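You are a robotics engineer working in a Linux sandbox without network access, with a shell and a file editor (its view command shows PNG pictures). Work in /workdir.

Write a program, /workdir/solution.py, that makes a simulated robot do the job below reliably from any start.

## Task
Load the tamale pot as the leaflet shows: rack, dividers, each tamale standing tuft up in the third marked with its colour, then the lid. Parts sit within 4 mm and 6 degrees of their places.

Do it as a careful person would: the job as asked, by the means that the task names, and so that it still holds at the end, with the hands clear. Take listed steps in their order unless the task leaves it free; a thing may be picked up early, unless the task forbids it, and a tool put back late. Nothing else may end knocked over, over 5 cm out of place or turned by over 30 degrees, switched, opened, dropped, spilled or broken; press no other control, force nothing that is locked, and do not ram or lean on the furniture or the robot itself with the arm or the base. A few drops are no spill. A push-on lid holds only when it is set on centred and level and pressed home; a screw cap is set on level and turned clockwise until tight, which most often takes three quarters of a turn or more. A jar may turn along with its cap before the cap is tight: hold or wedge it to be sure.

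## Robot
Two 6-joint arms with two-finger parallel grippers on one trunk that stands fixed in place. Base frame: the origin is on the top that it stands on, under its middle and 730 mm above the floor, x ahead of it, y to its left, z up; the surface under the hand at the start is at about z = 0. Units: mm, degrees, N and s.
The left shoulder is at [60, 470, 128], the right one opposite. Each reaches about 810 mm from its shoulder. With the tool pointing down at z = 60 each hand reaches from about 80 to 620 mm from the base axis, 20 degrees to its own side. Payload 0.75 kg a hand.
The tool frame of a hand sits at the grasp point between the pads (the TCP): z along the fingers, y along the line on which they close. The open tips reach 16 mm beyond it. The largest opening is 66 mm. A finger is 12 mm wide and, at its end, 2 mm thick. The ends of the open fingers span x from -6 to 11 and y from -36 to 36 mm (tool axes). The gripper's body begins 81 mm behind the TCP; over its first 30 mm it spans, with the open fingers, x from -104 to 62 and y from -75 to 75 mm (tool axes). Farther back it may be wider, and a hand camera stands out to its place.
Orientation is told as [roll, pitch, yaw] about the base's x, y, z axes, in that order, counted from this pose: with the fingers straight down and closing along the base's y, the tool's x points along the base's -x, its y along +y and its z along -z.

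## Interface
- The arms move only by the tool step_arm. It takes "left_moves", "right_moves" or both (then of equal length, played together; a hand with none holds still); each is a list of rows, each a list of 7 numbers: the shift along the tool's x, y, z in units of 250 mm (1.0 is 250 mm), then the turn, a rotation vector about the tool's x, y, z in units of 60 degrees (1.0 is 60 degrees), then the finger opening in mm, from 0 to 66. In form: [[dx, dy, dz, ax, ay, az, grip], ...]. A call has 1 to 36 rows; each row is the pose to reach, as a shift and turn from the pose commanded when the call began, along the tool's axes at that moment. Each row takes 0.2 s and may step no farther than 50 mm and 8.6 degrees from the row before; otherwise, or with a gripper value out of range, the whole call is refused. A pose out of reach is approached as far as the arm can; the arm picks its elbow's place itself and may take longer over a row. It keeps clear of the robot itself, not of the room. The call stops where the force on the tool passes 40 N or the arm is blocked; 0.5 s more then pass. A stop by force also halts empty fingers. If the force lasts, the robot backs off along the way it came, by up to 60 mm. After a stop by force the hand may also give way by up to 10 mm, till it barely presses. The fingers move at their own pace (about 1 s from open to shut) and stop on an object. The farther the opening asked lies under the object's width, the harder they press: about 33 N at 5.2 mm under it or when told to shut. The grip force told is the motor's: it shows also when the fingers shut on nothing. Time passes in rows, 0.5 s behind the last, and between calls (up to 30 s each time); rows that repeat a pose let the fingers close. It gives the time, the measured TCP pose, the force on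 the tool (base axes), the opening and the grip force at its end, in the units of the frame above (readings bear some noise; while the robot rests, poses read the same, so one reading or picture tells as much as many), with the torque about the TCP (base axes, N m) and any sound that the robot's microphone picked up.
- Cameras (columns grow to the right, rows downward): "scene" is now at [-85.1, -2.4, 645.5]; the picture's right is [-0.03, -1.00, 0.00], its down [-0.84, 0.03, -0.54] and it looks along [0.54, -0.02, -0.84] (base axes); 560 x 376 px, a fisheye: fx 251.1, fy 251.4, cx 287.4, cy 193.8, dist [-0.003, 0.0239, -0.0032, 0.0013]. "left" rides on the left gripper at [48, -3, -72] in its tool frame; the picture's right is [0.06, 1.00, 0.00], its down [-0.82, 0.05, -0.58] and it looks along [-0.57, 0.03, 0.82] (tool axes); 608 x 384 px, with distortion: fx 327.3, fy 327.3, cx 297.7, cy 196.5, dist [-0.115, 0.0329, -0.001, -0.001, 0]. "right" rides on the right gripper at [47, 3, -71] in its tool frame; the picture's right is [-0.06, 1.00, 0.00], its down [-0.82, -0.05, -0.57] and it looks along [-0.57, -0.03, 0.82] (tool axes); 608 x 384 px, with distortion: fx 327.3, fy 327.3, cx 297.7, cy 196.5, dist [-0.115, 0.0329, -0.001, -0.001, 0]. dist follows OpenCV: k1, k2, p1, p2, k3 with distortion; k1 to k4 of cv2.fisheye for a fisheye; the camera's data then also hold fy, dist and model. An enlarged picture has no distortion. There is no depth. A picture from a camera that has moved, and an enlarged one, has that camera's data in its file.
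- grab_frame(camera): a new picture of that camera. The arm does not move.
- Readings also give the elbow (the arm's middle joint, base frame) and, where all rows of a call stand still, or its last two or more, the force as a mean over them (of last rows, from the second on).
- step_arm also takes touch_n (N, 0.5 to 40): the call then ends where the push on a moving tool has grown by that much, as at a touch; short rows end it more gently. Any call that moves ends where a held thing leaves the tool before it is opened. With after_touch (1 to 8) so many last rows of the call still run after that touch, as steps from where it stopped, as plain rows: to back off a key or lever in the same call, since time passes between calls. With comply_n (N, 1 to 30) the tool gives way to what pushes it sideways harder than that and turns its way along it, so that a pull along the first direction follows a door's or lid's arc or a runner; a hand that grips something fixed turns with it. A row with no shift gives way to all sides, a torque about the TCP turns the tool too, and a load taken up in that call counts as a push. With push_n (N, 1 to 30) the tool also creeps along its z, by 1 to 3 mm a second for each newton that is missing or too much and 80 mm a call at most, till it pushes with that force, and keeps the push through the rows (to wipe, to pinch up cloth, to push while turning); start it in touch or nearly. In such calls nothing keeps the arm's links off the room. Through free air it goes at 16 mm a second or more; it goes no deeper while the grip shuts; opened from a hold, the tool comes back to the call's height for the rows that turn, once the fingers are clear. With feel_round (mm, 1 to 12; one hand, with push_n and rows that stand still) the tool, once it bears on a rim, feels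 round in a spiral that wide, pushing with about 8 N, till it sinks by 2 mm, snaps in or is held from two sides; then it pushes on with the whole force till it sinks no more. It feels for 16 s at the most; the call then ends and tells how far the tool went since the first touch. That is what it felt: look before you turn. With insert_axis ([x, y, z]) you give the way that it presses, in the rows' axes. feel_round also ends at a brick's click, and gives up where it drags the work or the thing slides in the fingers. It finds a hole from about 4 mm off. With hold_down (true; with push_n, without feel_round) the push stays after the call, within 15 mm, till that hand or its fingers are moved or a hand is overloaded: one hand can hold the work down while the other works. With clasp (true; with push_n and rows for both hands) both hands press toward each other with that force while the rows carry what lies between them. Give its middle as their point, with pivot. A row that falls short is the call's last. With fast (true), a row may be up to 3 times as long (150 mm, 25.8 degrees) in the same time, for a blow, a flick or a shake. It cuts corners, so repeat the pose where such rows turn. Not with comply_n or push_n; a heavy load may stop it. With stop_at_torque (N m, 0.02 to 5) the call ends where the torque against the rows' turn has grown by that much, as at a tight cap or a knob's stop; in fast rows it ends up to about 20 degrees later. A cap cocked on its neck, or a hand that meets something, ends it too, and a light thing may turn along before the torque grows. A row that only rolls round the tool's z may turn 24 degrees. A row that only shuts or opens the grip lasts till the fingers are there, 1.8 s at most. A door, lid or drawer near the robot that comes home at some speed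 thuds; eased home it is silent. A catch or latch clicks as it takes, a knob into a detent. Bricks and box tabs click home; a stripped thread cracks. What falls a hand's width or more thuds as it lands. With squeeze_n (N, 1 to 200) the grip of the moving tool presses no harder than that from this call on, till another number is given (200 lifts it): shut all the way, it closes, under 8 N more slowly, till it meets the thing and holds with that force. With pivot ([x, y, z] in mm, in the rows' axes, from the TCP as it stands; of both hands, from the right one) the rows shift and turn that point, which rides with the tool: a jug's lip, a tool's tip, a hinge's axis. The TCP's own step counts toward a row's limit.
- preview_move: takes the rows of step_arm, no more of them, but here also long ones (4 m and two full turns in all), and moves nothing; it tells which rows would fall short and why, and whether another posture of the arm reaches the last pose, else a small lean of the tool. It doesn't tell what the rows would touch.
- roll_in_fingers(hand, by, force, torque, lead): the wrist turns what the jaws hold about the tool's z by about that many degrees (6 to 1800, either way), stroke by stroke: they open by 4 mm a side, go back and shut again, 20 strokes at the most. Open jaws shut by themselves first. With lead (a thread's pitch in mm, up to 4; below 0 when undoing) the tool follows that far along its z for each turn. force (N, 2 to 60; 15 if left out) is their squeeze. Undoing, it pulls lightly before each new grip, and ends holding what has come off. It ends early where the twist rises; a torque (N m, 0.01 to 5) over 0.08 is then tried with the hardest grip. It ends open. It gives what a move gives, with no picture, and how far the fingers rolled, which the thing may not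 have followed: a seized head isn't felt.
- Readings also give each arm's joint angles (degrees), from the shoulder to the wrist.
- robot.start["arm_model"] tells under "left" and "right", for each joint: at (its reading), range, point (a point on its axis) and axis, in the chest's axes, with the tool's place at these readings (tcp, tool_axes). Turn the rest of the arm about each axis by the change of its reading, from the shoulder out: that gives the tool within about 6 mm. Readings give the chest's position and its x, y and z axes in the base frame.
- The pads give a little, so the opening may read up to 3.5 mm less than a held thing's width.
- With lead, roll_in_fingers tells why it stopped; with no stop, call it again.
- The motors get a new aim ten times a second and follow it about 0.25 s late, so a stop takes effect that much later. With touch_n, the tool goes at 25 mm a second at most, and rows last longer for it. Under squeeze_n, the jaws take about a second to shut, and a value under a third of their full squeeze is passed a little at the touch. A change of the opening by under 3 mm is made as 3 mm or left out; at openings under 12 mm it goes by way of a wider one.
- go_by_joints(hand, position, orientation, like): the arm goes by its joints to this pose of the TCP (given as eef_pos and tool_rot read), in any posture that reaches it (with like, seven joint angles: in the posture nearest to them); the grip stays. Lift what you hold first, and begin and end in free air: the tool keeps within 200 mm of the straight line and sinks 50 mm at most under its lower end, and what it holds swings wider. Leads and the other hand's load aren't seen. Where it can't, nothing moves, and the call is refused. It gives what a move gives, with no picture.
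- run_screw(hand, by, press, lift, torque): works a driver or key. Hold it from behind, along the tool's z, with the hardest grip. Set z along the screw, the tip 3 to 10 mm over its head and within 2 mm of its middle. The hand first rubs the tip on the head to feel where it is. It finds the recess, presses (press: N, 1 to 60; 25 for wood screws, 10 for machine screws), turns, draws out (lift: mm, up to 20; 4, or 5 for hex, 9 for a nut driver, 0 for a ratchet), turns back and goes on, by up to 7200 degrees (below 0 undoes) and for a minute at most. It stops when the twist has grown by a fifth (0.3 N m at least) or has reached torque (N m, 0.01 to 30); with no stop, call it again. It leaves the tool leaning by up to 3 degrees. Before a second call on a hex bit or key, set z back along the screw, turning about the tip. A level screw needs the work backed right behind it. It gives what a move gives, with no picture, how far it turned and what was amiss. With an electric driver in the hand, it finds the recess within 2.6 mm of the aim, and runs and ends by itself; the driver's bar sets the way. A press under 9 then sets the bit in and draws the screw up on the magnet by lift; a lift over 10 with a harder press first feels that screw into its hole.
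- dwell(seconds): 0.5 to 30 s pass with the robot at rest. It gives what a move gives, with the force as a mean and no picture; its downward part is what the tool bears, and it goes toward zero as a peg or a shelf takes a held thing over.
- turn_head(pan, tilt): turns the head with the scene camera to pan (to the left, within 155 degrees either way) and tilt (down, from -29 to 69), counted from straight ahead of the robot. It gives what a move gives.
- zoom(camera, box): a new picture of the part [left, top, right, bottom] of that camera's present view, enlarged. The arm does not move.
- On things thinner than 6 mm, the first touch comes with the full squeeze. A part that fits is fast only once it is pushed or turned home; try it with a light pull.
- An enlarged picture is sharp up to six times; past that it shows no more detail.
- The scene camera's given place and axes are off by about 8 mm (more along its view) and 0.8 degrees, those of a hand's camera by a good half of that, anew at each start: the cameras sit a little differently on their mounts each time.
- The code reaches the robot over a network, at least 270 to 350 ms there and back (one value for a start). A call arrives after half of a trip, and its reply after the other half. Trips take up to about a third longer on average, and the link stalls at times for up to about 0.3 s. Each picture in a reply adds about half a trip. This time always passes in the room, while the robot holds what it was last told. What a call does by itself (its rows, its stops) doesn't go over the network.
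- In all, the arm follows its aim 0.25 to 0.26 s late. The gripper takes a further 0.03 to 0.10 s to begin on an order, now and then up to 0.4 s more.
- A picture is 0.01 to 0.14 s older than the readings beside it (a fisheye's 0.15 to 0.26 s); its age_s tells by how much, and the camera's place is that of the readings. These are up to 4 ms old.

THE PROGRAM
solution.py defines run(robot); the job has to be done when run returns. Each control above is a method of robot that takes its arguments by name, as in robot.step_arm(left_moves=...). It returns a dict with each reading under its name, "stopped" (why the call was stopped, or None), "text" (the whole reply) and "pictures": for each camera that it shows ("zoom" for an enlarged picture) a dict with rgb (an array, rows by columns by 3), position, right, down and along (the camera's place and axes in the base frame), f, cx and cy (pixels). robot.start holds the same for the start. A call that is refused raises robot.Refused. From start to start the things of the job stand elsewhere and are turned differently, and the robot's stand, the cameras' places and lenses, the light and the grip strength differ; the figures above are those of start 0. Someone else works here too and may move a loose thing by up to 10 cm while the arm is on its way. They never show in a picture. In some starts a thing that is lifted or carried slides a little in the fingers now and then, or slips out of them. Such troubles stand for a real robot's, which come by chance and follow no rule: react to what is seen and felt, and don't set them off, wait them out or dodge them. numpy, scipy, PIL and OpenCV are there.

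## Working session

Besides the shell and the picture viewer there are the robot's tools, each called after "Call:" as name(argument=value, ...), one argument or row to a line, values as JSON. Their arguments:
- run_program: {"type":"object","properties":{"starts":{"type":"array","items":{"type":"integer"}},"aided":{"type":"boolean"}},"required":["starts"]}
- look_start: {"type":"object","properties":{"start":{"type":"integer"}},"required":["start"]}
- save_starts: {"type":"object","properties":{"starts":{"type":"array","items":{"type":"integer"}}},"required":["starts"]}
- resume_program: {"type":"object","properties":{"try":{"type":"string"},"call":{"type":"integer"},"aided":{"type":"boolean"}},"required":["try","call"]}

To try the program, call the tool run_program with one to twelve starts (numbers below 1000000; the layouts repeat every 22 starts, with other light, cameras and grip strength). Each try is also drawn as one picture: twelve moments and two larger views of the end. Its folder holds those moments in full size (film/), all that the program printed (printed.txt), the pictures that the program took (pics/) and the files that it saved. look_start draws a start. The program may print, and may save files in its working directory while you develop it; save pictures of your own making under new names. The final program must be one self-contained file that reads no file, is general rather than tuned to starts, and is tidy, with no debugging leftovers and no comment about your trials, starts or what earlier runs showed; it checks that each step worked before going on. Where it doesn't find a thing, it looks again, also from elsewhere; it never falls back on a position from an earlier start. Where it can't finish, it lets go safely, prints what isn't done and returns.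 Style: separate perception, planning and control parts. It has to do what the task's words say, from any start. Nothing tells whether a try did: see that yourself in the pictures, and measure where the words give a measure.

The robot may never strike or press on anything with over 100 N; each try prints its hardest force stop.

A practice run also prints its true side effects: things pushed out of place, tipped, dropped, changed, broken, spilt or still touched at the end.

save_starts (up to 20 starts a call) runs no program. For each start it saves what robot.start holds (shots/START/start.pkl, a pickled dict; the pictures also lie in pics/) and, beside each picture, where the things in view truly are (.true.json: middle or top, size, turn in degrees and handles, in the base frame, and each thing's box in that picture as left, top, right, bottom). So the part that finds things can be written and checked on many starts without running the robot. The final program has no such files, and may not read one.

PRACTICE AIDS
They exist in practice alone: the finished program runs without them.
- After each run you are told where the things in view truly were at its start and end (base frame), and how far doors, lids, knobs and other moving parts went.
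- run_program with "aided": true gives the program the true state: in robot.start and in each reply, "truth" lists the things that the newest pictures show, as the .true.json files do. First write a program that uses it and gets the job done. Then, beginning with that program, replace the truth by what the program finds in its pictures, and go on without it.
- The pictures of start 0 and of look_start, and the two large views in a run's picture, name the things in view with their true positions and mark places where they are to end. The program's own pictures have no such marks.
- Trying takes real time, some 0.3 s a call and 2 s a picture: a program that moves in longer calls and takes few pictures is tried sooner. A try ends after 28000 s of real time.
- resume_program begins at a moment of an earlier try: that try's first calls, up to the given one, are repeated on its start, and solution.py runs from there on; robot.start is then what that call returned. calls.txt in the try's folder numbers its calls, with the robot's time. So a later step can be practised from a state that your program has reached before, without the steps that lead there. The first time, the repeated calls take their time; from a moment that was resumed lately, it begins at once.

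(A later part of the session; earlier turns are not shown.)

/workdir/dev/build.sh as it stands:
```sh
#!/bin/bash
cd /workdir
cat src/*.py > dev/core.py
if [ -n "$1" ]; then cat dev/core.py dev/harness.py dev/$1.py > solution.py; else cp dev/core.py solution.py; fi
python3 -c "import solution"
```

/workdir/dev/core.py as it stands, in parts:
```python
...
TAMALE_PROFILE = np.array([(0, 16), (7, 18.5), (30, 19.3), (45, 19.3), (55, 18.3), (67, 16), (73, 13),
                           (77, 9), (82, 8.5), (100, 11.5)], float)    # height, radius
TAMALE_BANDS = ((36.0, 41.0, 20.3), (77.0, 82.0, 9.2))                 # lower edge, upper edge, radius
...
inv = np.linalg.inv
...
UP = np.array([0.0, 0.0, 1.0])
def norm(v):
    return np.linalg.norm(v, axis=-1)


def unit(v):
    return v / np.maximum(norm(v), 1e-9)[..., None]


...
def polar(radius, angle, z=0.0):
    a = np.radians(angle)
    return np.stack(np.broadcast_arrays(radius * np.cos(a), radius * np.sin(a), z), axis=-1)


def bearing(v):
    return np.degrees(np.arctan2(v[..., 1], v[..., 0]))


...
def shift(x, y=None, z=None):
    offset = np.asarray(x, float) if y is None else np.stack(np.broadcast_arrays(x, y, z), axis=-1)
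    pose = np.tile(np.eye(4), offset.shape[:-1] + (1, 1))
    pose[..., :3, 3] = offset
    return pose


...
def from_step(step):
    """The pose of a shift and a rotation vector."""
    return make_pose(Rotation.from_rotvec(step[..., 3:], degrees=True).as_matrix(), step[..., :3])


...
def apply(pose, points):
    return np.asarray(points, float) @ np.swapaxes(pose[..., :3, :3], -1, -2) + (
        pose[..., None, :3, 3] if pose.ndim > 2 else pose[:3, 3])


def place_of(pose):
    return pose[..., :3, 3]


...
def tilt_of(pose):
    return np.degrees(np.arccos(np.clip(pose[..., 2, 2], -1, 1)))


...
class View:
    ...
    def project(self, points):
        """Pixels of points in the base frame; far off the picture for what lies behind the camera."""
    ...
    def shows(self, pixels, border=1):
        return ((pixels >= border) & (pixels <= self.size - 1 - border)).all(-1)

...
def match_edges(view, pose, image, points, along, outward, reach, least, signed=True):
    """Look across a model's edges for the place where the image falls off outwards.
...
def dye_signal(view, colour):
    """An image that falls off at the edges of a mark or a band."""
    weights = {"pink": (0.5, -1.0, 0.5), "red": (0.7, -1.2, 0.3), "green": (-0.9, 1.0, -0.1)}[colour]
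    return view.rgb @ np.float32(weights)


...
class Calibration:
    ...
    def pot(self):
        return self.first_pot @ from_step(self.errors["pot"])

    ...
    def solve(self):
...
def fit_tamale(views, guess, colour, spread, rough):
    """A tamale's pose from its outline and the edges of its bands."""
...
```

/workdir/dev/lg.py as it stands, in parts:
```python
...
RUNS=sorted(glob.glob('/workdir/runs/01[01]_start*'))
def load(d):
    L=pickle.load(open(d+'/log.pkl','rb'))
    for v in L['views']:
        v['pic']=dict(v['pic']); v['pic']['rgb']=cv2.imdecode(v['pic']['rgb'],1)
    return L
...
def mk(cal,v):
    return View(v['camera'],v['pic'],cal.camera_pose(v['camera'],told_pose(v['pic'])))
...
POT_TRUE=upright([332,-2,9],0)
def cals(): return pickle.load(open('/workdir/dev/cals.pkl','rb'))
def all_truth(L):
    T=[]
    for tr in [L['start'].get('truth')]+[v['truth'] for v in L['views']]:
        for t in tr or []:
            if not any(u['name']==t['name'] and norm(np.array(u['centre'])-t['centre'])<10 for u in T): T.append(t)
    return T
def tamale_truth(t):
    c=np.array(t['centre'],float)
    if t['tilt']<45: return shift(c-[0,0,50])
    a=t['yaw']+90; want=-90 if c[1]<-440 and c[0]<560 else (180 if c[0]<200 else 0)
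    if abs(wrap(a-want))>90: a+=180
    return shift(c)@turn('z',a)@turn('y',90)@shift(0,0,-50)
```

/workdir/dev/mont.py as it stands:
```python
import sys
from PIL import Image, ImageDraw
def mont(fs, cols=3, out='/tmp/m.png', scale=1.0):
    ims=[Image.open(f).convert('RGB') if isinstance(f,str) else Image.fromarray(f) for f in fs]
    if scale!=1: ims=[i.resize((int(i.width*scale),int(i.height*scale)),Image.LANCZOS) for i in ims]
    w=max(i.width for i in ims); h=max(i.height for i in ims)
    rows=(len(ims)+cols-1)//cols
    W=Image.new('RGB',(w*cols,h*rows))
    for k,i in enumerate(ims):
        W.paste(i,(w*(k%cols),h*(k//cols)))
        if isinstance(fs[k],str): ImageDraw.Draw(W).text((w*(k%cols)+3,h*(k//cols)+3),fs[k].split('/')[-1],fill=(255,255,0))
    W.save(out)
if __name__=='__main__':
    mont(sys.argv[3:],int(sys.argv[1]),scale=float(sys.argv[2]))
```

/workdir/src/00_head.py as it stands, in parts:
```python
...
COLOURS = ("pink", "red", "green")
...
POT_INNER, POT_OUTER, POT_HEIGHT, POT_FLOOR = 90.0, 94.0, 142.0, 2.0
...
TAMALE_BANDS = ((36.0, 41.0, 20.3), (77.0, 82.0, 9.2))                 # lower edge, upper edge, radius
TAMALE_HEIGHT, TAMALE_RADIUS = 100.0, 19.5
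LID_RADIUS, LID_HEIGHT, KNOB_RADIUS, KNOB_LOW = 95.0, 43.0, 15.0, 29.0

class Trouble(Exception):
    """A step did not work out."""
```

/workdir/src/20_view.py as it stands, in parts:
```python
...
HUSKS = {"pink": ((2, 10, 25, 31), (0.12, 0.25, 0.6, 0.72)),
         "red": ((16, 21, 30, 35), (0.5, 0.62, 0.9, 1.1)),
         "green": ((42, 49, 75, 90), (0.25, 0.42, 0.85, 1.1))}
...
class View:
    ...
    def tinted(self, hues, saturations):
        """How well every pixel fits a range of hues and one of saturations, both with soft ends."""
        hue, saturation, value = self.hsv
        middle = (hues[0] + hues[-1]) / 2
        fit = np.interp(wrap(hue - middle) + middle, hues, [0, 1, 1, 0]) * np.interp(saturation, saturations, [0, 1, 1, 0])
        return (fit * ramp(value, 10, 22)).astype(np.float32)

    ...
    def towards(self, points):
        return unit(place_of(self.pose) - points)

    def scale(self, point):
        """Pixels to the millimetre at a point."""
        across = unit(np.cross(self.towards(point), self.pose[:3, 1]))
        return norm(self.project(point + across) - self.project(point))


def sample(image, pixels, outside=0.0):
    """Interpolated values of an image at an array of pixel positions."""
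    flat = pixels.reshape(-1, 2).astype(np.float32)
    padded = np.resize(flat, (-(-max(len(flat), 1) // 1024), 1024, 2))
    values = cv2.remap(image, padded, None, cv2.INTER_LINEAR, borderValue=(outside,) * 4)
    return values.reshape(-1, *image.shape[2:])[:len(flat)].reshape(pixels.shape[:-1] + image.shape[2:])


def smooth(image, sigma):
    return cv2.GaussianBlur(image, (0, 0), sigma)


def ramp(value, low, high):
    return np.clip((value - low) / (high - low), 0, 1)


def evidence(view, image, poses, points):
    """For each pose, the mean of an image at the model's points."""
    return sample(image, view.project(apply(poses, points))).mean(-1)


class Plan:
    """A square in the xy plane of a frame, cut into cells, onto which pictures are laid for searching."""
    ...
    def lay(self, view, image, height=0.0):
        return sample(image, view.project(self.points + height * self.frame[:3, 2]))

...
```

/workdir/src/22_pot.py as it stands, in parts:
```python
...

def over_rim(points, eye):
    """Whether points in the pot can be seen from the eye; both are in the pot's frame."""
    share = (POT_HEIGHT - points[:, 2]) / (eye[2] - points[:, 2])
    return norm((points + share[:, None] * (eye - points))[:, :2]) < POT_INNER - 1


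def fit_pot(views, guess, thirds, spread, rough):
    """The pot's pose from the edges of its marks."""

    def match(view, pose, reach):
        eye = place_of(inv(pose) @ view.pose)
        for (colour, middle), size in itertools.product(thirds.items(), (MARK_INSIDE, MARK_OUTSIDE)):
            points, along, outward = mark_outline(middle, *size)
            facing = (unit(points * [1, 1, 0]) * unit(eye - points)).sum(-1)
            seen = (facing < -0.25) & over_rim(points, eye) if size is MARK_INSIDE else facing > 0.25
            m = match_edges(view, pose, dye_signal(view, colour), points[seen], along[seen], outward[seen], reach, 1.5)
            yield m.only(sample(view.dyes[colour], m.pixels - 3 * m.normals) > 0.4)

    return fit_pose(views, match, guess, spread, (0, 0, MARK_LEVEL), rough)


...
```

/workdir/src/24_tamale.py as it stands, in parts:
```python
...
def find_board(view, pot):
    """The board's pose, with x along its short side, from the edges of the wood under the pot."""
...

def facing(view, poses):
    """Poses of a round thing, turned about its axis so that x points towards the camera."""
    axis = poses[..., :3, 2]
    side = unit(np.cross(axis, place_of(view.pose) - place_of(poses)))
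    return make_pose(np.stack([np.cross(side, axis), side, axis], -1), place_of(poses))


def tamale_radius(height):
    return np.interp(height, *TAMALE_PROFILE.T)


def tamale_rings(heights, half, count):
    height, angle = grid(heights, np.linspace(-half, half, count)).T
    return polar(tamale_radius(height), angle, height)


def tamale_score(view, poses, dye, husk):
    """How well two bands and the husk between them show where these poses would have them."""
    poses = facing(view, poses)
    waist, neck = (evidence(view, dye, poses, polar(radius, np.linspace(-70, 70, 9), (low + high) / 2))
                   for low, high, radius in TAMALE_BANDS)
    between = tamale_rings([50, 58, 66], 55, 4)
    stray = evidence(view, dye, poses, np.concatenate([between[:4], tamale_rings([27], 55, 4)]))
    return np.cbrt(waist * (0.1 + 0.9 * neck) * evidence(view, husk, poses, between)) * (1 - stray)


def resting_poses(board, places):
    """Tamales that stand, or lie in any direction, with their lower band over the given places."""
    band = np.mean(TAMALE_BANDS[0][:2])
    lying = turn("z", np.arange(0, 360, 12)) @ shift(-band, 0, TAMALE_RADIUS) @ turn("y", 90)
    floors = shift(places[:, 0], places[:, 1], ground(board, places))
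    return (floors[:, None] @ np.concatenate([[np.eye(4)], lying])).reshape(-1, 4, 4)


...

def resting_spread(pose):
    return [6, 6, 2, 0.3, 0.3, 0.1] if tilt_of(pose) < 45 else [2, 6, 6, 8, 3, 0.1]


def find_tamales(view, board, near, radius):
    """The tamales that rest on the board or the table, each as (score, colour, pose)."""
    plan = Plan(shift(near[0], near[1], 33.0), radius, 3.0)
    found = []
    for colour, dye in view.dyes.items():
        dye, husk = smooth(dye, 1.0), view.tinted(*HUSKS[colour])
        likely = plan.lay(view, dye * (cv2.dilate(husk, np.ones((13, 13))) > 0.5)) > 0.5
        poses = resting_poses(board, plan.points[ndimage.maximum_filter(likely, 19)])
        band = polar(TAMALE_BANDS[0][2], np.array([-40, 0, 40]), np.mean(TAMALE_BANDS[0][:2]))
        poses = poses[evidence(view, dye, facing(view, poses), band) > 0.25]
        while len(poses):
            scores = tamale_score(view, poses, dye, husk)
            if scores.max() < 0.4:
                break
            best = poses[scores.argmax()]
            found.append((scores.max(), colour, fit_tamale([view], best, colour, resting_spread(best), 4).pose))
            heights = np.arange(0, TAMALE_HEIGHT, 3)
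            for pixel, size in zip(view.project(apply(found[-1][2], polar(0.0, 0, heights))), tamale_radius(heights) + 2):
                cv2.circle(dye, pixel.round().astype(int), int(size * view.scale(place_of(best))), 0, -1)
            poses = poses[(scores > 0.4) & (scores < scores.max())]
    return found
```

View /tmp/m.png

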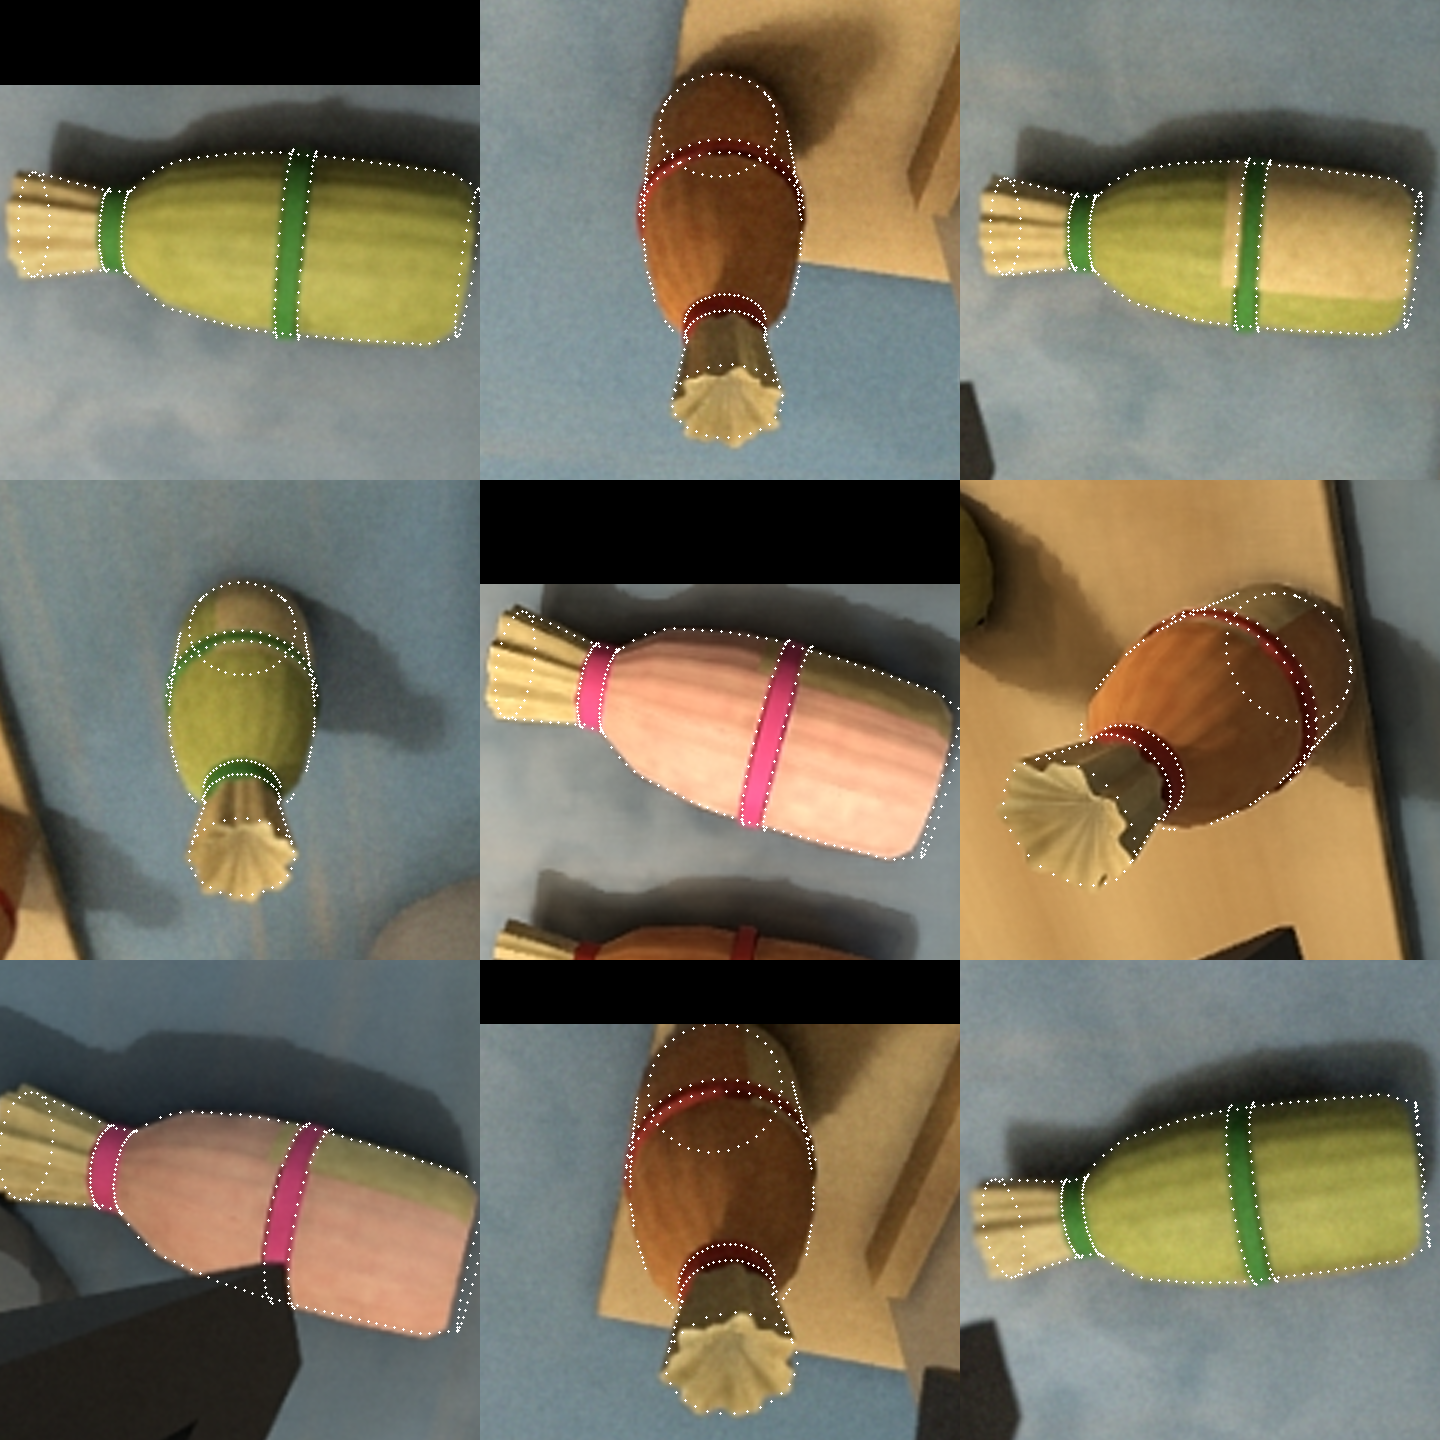

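```bash
cd /workdir/dev && cat > t14.py <<'EOF'
from lg import *
import core
C=cals(); S=[]
KN=np.array([0,3,8,20,35,48,58,66,71,76,82,100.])
def model(view,pose,G,spec):
    kind,a,b=spec
    prof=np.c_[KN,G[:len(KN)]]; bands=G[len(KN):].reshape(2,3); eye=place_of(inv(pose)@view.pose)
    if kind=='band':
        lo,hi,r=bands[a]; ang=bearing(eye)+np.linspace(-65,65,14 if a==0 else 7)
        return polar(r,ang,hi if b>0 else lo),polar(1.,ang+90),np.tile(b*UP,(len(ang),1))
    if kind=='sil':
        h=np.array([a]); rad=np.interp(h,*prof.T); fl=(np.interp(h+1,*prof.T)-np.interp(h-1,*prof.T))/2
        c=np.clip((rad+fl*(eye[2]-h))/norm(eye[:2]),-.99,.99); ang=bearing(eye)+b*np.degrees(np.arccos(c))
        p,o=polar(rad,ang,h),unit(polar(1.,ang,-fl)); return p,unit(np.cross(o,eye-p)),o*(abs(c)<.8)
    if kind=='base':
        ang=bearing(eye)+np.linspace(-50,50,7)+(180 if eye[2]<0 else 0)
        return polar(G[0],ang,0),polar(1.,ang+90),np.tile(-UP,(7,1))
G=np.r_[np.interp(KN,*TAMALE_PROFILE.T),np.ravel(TAMALE_BANDS)]
SPECS=[('band',a,b) for a in (0,1) for b in(-1,1)]+[('sil',float(h),b) for h in np.r_[2:34:3,44:75:2,85:98:3] for b in(-1,1)]+[('base',0,0)]
for d in RUNS:
    L=load(d); cal=C[d]; Gp=cal.pot@inv(POT_TRUE); T=[t for t in all_truth(L) if t['name'].endswith(' tamale')]
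    for v in L['views']:
        if v['tag']!='misc': continue
        view=mk(cal,v)
        for t in T:
            P=Gp@tamale_truth(t); c=apply(P,[0,0,50]); col=t['name'].split()[0]
            if norm(place_of(view.pose)-c)>330 or not view.shows(view.project(c),40): continue
            f=fit_tamale([view],P,col,[6,6,3,.1,.1,.1] if t['tilt']<45 else [3,6,6,3,.1,.1],5)
            if f.support<55: continue
            sig=dye_signal(view,col)/(view.rgb.mean(-1)+20); obs=[]
            for sp in SPECS:
                p,al,o=model(view,f.pose,G,sp)
                if norm(o).min()<.5: continue
                if sp[0]=='base' and t['tilt']<45: continue
                m=match_edges(view,f.pose,sig,p,al,o,3,.015) if sp[0]=='band' else match_edges(view,f.pose,view.log,p,al,o,3 if sp[0]=='sil' else 5,.04,False)
                idx=[int(np.argmin(norm(p-q))) for q in m.points]
                if idx: obs.append((sp,idx,m.pixels,m.normals))
            vv=copy.copy(view); vv.__dict__={k:x for k,x in view.__dict__.items() if k not in('rgb','hsv','log','dyes')}
            S.append([vv,f.pose,obs,t['tilt']>45])
print(len(S),sum(s[3] for s in S))
def res(s,x,G):
    P=s[1]@from_step(np.r_[x,0]); return np.concatenate([((s[0].project(apply(P,model(s[0],P,G,sp)[0][idx]))-px)*n).sum(1) for sp,idx,px,n in s[2]])
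X=np.zeros((len(S),5)); G0=G.copy(); n=len(G)
for it in range(3):
    A=np.eye(n)/1.5**2; b=(G-G0)/1.5**2; st=[]
    for s,x in zip(S,X):
        sp=np.array([2,6,6,3,.4]) if s[3] else np.array([6,6,2,.4,.4])
        r=res(s,x,G); Jx=np.array([res(s,x+1e-3*e,G)-r for e in np.eye(5)]).T/1e-3; Jg=np.array([res(s,x,G+1e-3*e)-r for e in np.eye(n)]).T/1e-3
        w=1/(1+(r/.7)**2)**1.5; H=Jx.T*w@Jx+np.diag(1/sp**2); gx=Jx.T*w@r+x/sp**2; Cc=Jx.T*w@Jg
        A+=Jg.T*w@Jg-Cc.T@np.linalg.solve(H,Cc); b+=Jg.T*w@r-Cc.T@np.linalg.solve(H,gx); st.append((H,gx,Cc,r))
    dG=-np.linalg.solve(A,b); G+=dG
    for x,(H,gx,Cc,r) in zip(X,st): x-=np.linalg.solve(H,gx+Cc@dG)
    print(np.median(abs(np.concatenate([q[3] for q in st]))),G)
print(KN,np.sqrt(np.diag(inv(A))))
EOF
time python3 t14.py
```

```text
96 16
0.5908904373645709 [15.66 17.87 18.81 19.09 19.62 19.23 17.58 15.78 13.48  9.56  8.67 11.64 35.72 40.97 20.4  76.27 81.84  9.05]
0.4582643266640937 [15.77 17.79 18.99 19.17 19.88 19.34 17.57 15.65 13.24  9.29  8.73 11.7  35.62 41.01 20.42 76.   81.84  8.97]
0.42337664014515186 [15.87 17.82 19.09 19.21 20.05 19.4  17.56 15.6  13.16  9.15  8.75 11.72 35.59 41.07 20.39 75.89 81.88  8.9 ]
[  0.   3.   8.  20.  35.  48.  58.  66.  71.  76.  82. 100.] [0.15 0.14 0.07 0.05 0.09 0.05 0.04 0.05 0.08 0.3  0.07 0.08 0.12 0.12 0.07 0.14 0.14 0.06]
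real	1m13.147s
user	1m12.990s
sys	0m0.148s
```

```bash
cd /workdir && python3 - <<'EOF'
p='src/00_head.py'; s=open(p).read()
i=s.index("TAMALE_PROFILE"); j=s.index("TAMALE_HEIGHT")
s=s[:i]+'''TAMALE_PROFILE = np.array([(0, 15.9), (3, 17.8), (8, 19.1), (35, 19.6), (48, 19.4), (58, 17.6), (66, 15.6),
                           (71, 13.2), (76, 9.1), (82, 8.7), (100, 11.7)])    # height, radius
TAMALE_BANDS = ((35.6, 41.1, 20.4), (75.9, 81.9, 8.9))                        # from, to, radius
'''+s[j:]
open(p,'w').write(s)

p='src/22_pot.py'; s=open(p).read()
i=s.index("def over_rim"); j=s.index("def fit_pot")
s=s[:i]+'''def past_pot(points, eye):
    """Whether the pot's wall leaves points in view of an eye above its rim; all in the pot's frame."""
    share = np.clip((POT_HEIGHT - points[..., 2:]) / np.maximum(eye[2] - points[..., 2:], 1.0), 0, 1)
    start, way = points[..., :2], (share * (eye - points))[..., :2]
    nearest = start + way * np.clip(-(start * way).sum(-1) / (norm(way) ** 2 + 1e-6), 0, 1)[..., None]
    return (norm(nearest) > POT_OUTER) | ((norm(start) < POT_OUTER) & (norm(start + way) < POT_INNER - 1)) | (share[..., 0] == 0)


'''+s[j:]
s=s.replace("over_rim(points, eye)","past_pot(points, eye)")
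open(p,'w').write(s)

p='src/24_tamale.py'; s=open(p).read()
i=s.index("def tamale_score"); j=s.index("def resting_poses")
s=s[:i]+'''def tamale_score(view, poses, dye, husk, pot):
    """How well two bands and the husk between them show where these poses would have them."""
    poses, eye = facing(view, poses), place_of(inv(pot) @ view.pose)

    def shown(image, points):
        points = apply(poses, points)
        pixels = view.project(points)
        seen = view.shows(pixels) & past_pot(apply(inv(pot), points), eye)
        return (sample(image, pixels) * seen).sum(-1) / np.maximum(seen.sum(-1), 0.7 * seen.shape[-1])

    waist, neck = (shown(dye, polar(radius, np.linspace(-75, 75, 9), (low + high) / 2)) for low, high, radius in TAMALE_BANDS)
    stray = shown(dye, tamale_rings([26, 51, 94], 55, 4))
    return np.cbrt(waist * (0.1 + 0.9 * neck) * shown(husk, tamale_rings([50, 58, 66], 55, 4))) * np.maximum(1 - 2 * stray, 0)


'''+s[j:]
i=s.index("def resting_spread")
s=s[:i]+'''def resting_spread(pose):
    return [6, 6, 2, 0.3, 0.3, 0.1] if tilt_of(pose) < 45 else [2, 6, 6, 8, 1.5, 0.1]


def best_tamales(views, colour, poses, pot, spread, most):
    """Of many poses, those that the pictures bear out best, each as (score, pose)."""
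    dyes = [smooth(view.dyes[colour], 1.0) for view in views]
    husks = [view.tinted(*HUSKS[colour]) for view in views]
    found, heights = [], np.arange(0, TAMALE_HEIGHT, 3)
    while len(poses) and len(found) < most:
        scores = np.array([tamale_score(view, poses, dye, husk, pot) for view, dye, husk in zip(views, dyes, husks)])
        keep = scores.max(0) > 0.45
        if not keep.any():
            break
        poses, scores = poses[keep], scores[:, keep]
        index = (np.maximum(scores - 0.25, 0) ** 2).sum(0).argmax()
        witnesses = [views[k] for k in np.argsort(-scores[:, index])[:2] if scores[k, index] > 0.45]
        pose = fit_tamale(witnesses, poses[index], colour, spread(poses[index]), 4).pose
        found.append((scores[:, index].max(), pose))
        for view, dye in zip(views, dyes):
            for pixel, radius in zip(view.project(apply(pose, polar(0.0, 0, heights))), tamale_radius(heights) + 3):
                cv2.circle(dye, pixel.round().astype(int), int(radius * view.scale(place_of(pose))), 0, -1)
        poses = poses[norm(apply(poses, [[0, 0, 40]]) - apply(pose, [0, 0, 40]))[:, 0] > 30]
    return found


def find_tamales(views, colour, pot, board, near, radius, most):
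    """The tamales of one colour that rest on the board or the table, each as (score, pose)."""
    plan, poses = Plan(shift(near[0], near[1], 33.0), radius, 3.0), []
    allowed = (norm(plan.points - place_of(plan.frame)) < radius) & (norm((plan.points - place_of(pot))[..., :2]) > POT_OUTER + 12)
    allowed &= plan.points[..., 0] < FARTHEST
    band = polar(TAMALE_BANDS[0][2], np.array([-50, 0, 50]), np.mean(TAMALE_BANDS[0][:2]))
    for view in views:
        dye, husk = smooth(view.dyes[colour], 1.0), view.tinted(*HUSKS[colour])
        likely = plan.lay(view, dye * (cv2.dilate(husk, np.ones((13, 13))) > 0.5)) > 0.5
        some = resting_poses(board, plan.points[ndimage.maximum_filter(likely, 19) & allowed])
        some = some[evidence(view, dye, facing(view, some), band) > 0.25]
        poses.append(some[tamale_score(view, some, dye, husk, pot) > 0.45])
    return best_tamales(views, colour, np.concatenate(poses), pot, resting_spread, most)


'''
open(p,'w').write(s)
p='src/00_head.py'; s=open(p).read()
s=s.replace("\n\nclass Trouble","FARTHEST = 680.0    # the arms reach nothing that lies farther ahead\n\n\nclass Trouble")
open(p,'w').write(s)
EOF
dev/build.sh e5; cd dev
cat > t12.py <<'EOF'
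from lg import *
C=cals(); E={}
for d in RUNS:
  L=load(d); cal=C[d]; G=cal.pot@inv(POT_TRUE); T=[t for t in all_truth(L) if t['name'].endswith(' tamale')]
  board=find_board(mk(cal,L['views'][0]),cal.pot)
  for mode in ('scene','all'):
    views=[mk(cal,v) for v in L['views'] if v['tag']=='tile' or (mode=='all' and v['tag']=='pot')]
    seen={}; t0=time.time()
    for col in COLOURS:
        for sc,P in find_tamales(views,col,cal.pot,board,[300,0],640,9):
            Q=inv(G)@P; c=apply(Q,[0,0,50]); k=int(np.argmin([norm(c-t['centre']) for t in T])); t=T[k]; e=c-t['centre']
            ang=np.degrees(np.arccos(np.clip(Q[:3,2]@tamale_truth(t)[:3,2],-1,1)))
            if norm(e)>15 or ang>20 or not t['name'].startswith(col): print('  FALSE',mode,'%.2f'%sc,col,c,'%.0f'%tilt_of(P),e,'%.0f'%ang); continue
            seen[k]=round(float(sc),2)
            E.setdefault((mode,t['tilt']>45),[]).append([*e,ang,sc])
    print(d[-7:],mode,'%.1fs'%((time.time()-t0)),[seen.get(k,T[k]['centre']) for k in range(len(T))])
for k,e in sorted(E.items()): e=np.array(e); print(k,len(e),'mean',e.mean(0),'sd',e.std(0),'max',abs(e).max(0))
EOF
export OMP_NUM_THREADS=1; python3 t12.py
```

```text
_start1 scene 2.8s [0.57, 0.92, 0.7, 0.73, [484.0, 81.0, 59.0], 0.81, 0.66, 0.74, 0.7]
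_start1 all 10.4s [0.82, 0.92, 0.7, 0.73, 0.85, 0.81, 0.88, 0.74, 0.7]
_start0 scene 2.8s [0.75, 0.93, 0.78, 0.6, [477.0, -85.0, 59.0], 0.89, 0.71, 0.82, 0.73]
_start0 all 7.9s [0.75, 0.9, 0.78, 0.74, 0.87, 0.89, 0.78, 0.82, 0.86]
start11 scene 2.6s [0.62, 0.63, 0.84, 0.79, 0.79, 0.8, 0.82, 0.78, [467.0, 27.0, 59.0]]
start11 all 6.6s [0.79, 0.63, 0.84, 0.79, 0.79, 0.8, 0.82, 0.78, 0.76]
start13 scene 2.8s [0.78, 0.83, [79.0, -161.0, 50.0], 0.53, 0.73, 0.59, 0.53, 0.81, 0.86]
start13 all 8.9s [0.78, 0.83, 0.87, 0.77, 0.8, 0.59, 0.6, 0.81, 0.86]
start15 scene 2.9s [0.68, 0.74, 0.95, 0.78, [466.0, 90.0, 59.0], 0.77, 0.76, 0.79, 0.85]
start15 all 7.1s [0.68, 0.74, 0.95, 0.89, 0.6, 0.77, 0.76, 0.79, 0.85]
start16 scene 2.8s [0.79, 0.75, 0.56, 0.75, 0.71, 0.8, 0.78, 0.84, 0.73]
start16 all 8.0s [0.79, 0.78, 0.59, 0.75, 0.75, 0.8, 0.78, 0.84, 0.73]
start19 scene 2.4s [0.55, 0.72, 0.7, 0.49, 0.75, 0.83, 0.7, 0.64, 0.83]
start19 all 7.3s [0.74, 0.74, 0.7, 0.58, 0.81, 0.83, 0.7, 0.64, 0.83]
start21 scene 2.2s [0.61, 0.75, 0.63, 0.88, [475.0, -39.0, 59.0], 0.83, 0.78, 0.57, 0.73]
start21 all 6.8s [0.62, 0.75, 0.63, 0.88, 0.78, 0.83, 0.78, 0.57, 0.73]
_start4 scene 3.2s [0.68, 0.75, 0.75, 0.55, 0.79, 0.82, 0.72, 0.98, 0.79]
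_start4 all 9.0s [0.75, 0.75, 0.75, 0.76, 0.79, 0.82, 0.87, 0.98, 0.79]
_start7 scene 2.7s [0.67, 0.75, 0.68, 0.68, 0.72, 0.84, [66.0, -77.0, 50.0], 0.95, 0.71]
_start7 all 7.7s [0.71, 0.83, 0.85, 0.68, 0.72, 0.84, 0.74, 0.95, 0.71]
_start9 scene 2.6s [0.68, 0.84, [90.0, 27.0, 50.0], 0.46, 0.9, 0.8, 0.75, 0.67, 0.77]
_start9 all 6.6s [0.76, 0.84, 0.83, 0.66, 0.9, 0.8, 0.75, 0.67, 0.77]
('all', False) 79 mean [ 0.07  0.07 -0.49  0.16  0.77] sd [1.19 0.87 1.51 0.09 0.08] max [3.59 2.26 3.64 0.48 0.9 ]
('all', True) 20 mean [-1.39  1.38  0.37  0.43  0.81] sd [1.5  1.78 2.35 0.27 0.1 ] max [4.89 5.4  5.28 1.36 0.98]
('scene', False) 71 mean [-0.45  0.11 -0.12  0.19  0.72] sd [0.95 0.75 1.53 0.1  0.1 ] max [2.11 1.99 3.61 0.48 0.9 ]
('scene', True) 20 mean [-1.51  1.43  0.45  0.43  0.82] sd [1.62 1.77 2.35 0.28 0.1 ] max [4.89 5.4  5.28 1.36 0.98]
```

```bash
cd /workdir && python3 - <<'EOF'
p='src/24_tamale.py'; s=open(p).read()
s=s.replace("smooth(view.dyes[colour], 1.0)","widened(view.dyes[colour])")
s=s.replace("def facing(","""def widened(image):
    return smooth(cv2.dilate(image, np.ones((3, 3))), 0.8)


def facing(""")
s=s.replace("[6, 6, 2, 0.3, 0.3, 0.1] if tilt_of(pose) < 45 else [2, 6, 6, 8, 1.5, 0.1]","[6, 6, 0.6, 0.3, 0.3, 0.1] if tilt_of(pose) < 45 else [0.6, 6, 6, 8, 1.5, 0.1]")
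s=s.replace("0.45","0.5")
open(p,'w').write(s)
EOF
dev/build.sh e5; cd dev; export OMP_NUM_THREADS=1; python3 t12.py | grep -v " all "
```

```text
_start1 scene 4.0s [0.72, 0.98, 0.85, 0.87, [484.0, 81.0, 59.0], 0.92, 0.7, 0.85, 0.89]
_start0 scene 3.9s [0.89, 0.99, 0.88, 0.67, [477.0, -85.0, 59.0], 0.97, 0.72, 0.93, 0.89]
start11 scene 3.5s [0.55, 0.84, 0.95, 0.91, 0.9, 0.94, 0.92, 0.93, [467.0, 27.0, 59.0]]
start13 scene 3.4s [0.87, 0.93, [79.0, -161.0, 50.0], 0.61, 0.82, 0.73, 0.57, 0.9, 0.97]
start15 scene 3.7s [0.85, 0.87, 0.99, 0.87, [466.0, 90.0, 59.0], 0.9, 0.88, 0.96, 0.96]
start16 scene 3.8s [0.83, 0.75, [66.0, -82.0, 50.0], 0.91, 0.86, 0.95, 0.94, 0.92, 0.83]
start19 scene 3.1s [0.76, 0.78, 0.88, [90.0, -54.0, 50.0], 0.85, 0.93, 0.87, 0.51, 0.95]
start21 scene 3.0s [0.76, 0.86, 0.8, 0.99, [475.0, -39.0, 59.0], 0.94, 0.97, [68.0, -71.0, 50.0], 0.85]
_start4 scene 4.0s [0.77, 0.9, 0.89, 0.64, 0.9, 0.92, 0.84, 0.99, 0.89]
  FALSE scene 0.50 pink [ 61.68 -70.28  19.44] 90 [ -4.32   6.72 -30.56] 90
_start7 scene 3.7s [0.67, 0.82, 0.84, 0.82, 0.87, 0.92, [66.0, -77.0, 50.0], 0.98, 0.84]
_start9 scene 3.2s [0.76, 0.93, [90.0, 27.0, 50.0], [31.0, -120.0, 50.0], 0.98, 0.91, 0.87, 0.86, 0.94]
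('all', False) 79 mean [-0.11  0.19 -0.16  0.16  0.89] sd [0.85 0.56 0.43 0.09 0.05] max [3.32 2.1  1.08 0.48 0.99]
('all', True) 20 mean [-1.09  0.99  0.06  0.45  0.92] sd [0.66 0.74 0.55 0.27 0.06] max [2.76 2.47 0.95 1.26 0.99]
('scene', False) 67 mean [-0.57  0.21 -0.03  0.17  0.84] sd [0.36 0.33 0.22 0.1  0.11] max [1.2  0.95 0.57 0.48 0.98]
('scene', True) 20 mean [-1.16  1.01  0.09  0.45  0.92] sd [0.84 0.74 0.56 0.28 0.07] max [3.78 2.47 0.95 1.26 0.99]
```

```bash
cd /workdir && python3 - <<'EOF'
p='src/24_tamale.py'; s=open(p).read()
s=s.replace("    stray = shown(dye, tamale_rings([26, 51, 94], 55, 4))\n","    from_side = ramp((view.towards(place_of(poses)) * poses[..., :3, 0]).sum(-1), 0.3, 0.55)\n    stray = from_side * shown(dye, tamale_rings([24, 53, 94], 55, 4))\n")
open(p,'w').write(s)
EOF
dev/build.sh e5; cd dev; export OMP_NUM_THREADS=1; python3 t12.py | grep -v " all [0-9.]*s"
```

```text
_start1 scene 4.1s [0.76, 0.98, 0.86, 0.87, [484.0, 81.0, 59.0], 0.92, 0.81, 0.85, 0.9]
_start0 scene 4.0s [0.89, 0.99, 0.88, 0.77, [477.0, -85.0, 59.0], 0.98, 0.87, 0.93, 0.9]
start11 scene 3.9s [0.83, 0.84, 0.95, 0.94, 0.9, 0.94, 0.92, 0.93, [467.0, 27.0, 59.0]]
start13 scene 3.7s [0.88, 0.93, 0.73, 0.71, 0.82, 0.73, 0.84, 0.9, 0.97]
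start15 scene 3.9s [0.85, 0.89, 0.99, 0.9, [466.0, 90.0, 59.0], 0.9, 0.88, 0.96, 0.96]
start16 scene 4.1s [0.81, 0.86, 0.88, 0.91, 0.86, 0.96, 0.94, 0.92, 0.83]
start19 scene 3.4s [0.78, 0.85, 0.88, 0.85, 0.85, 0.93, 0.91, 0.86, 0.95]
start21 scene 3.3s [0.77, 0.87, 0.8, 0.99, [475.0, -39.0, 59.0], 0.95, 0.97, 0.85, 0.85]
_start4 scene 3.7s [0.8, 0.9, 0.89, 0.77, 0.91, 0.92, 0.84, 0.99, 0.89]
_start7 scene 3.8s [0.81, 0.88, 0.86, 0.82, 0.87, 0.93, 0.84, 0.98, 0.85]
_start9 scene 3.4s [0.88, 0.93, 0.76, 0.72, 0.99, 0.91, 0.87, 0.89, 0.94]
('all', False) 79 mean [-0.16  0.17 -0.2   0.17  0.9 ] sd [0.8  0.57 0.46 0.09 0.05] max [3.32 2.13 1.09 0.48 0.99]
('all', True) 20 mean [-1.09  0.99  0.06  0.45  0.92] sd [0.66 0.74 0.55 0.27 0.06] max [2.76 2.47 0.95 1.26 0.99]
('scene', False) 74 mean [-0.56  0.17 -0.01  0.19  0.87] sd [0.35 0.36 0.22 0.11 0.06] max [1.2  0.89 0.6  0.58 0.99]
('scene', True) 20 mean [-1.16  1.01  0.09  0.45  0.92] sd [0.84 0.74 0.56 0.28 0.07] max [3.78 2.47 0.95 1.26 0.99]
```

```bash
cd /workdir/dev && cat > t15.py <<'EOF'
from lg import *
C=cals(); ims=[]
for d in [RUNS[0],RUNS[1],RUNS[4]]:
    L=load(d); cal=C[d]; G=cal.pot@inv(POT_TRUE); t=[t for t in all_truth(L) if 'lid' in t['name']][0]
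    P=G@shift(*t['centre'][:2],9)
    for i in (1,18,17):
        view=mk(cal,L['views'][i]); k=3
        im=cv2.resize(view.rgb.astype(np.uint8),None,fx=k,fy=k,interpolation=cv2.INTER_CUBIC)
        a=np.arange(0,360,5)
        for r,z,col in[(95,9,(255,0,0)),(15,43,(0,255,0)),(15,29,(0,255,255))]:
            for p in view.project(apply(P,polar(r,a if r>50 else a[::3],z)))*k+1: cv2.circle(im,p.round().astype(int),1,col,-1)
        c=(view.project(apply(P,[0,0,30]))*k).astype(int)
        if not view.shows(c/k,-20): continue
        im=cv2.copyMakeBorder(im,500,500,500,500,cv2.BORDER_CONSTANT); ims.append(im[c[1]+250:c[1]+800,c[0]+120:c[0]+880])
mont(ims[:4],2)
EOF
python3 t15.py
```

```text
(no output)
```

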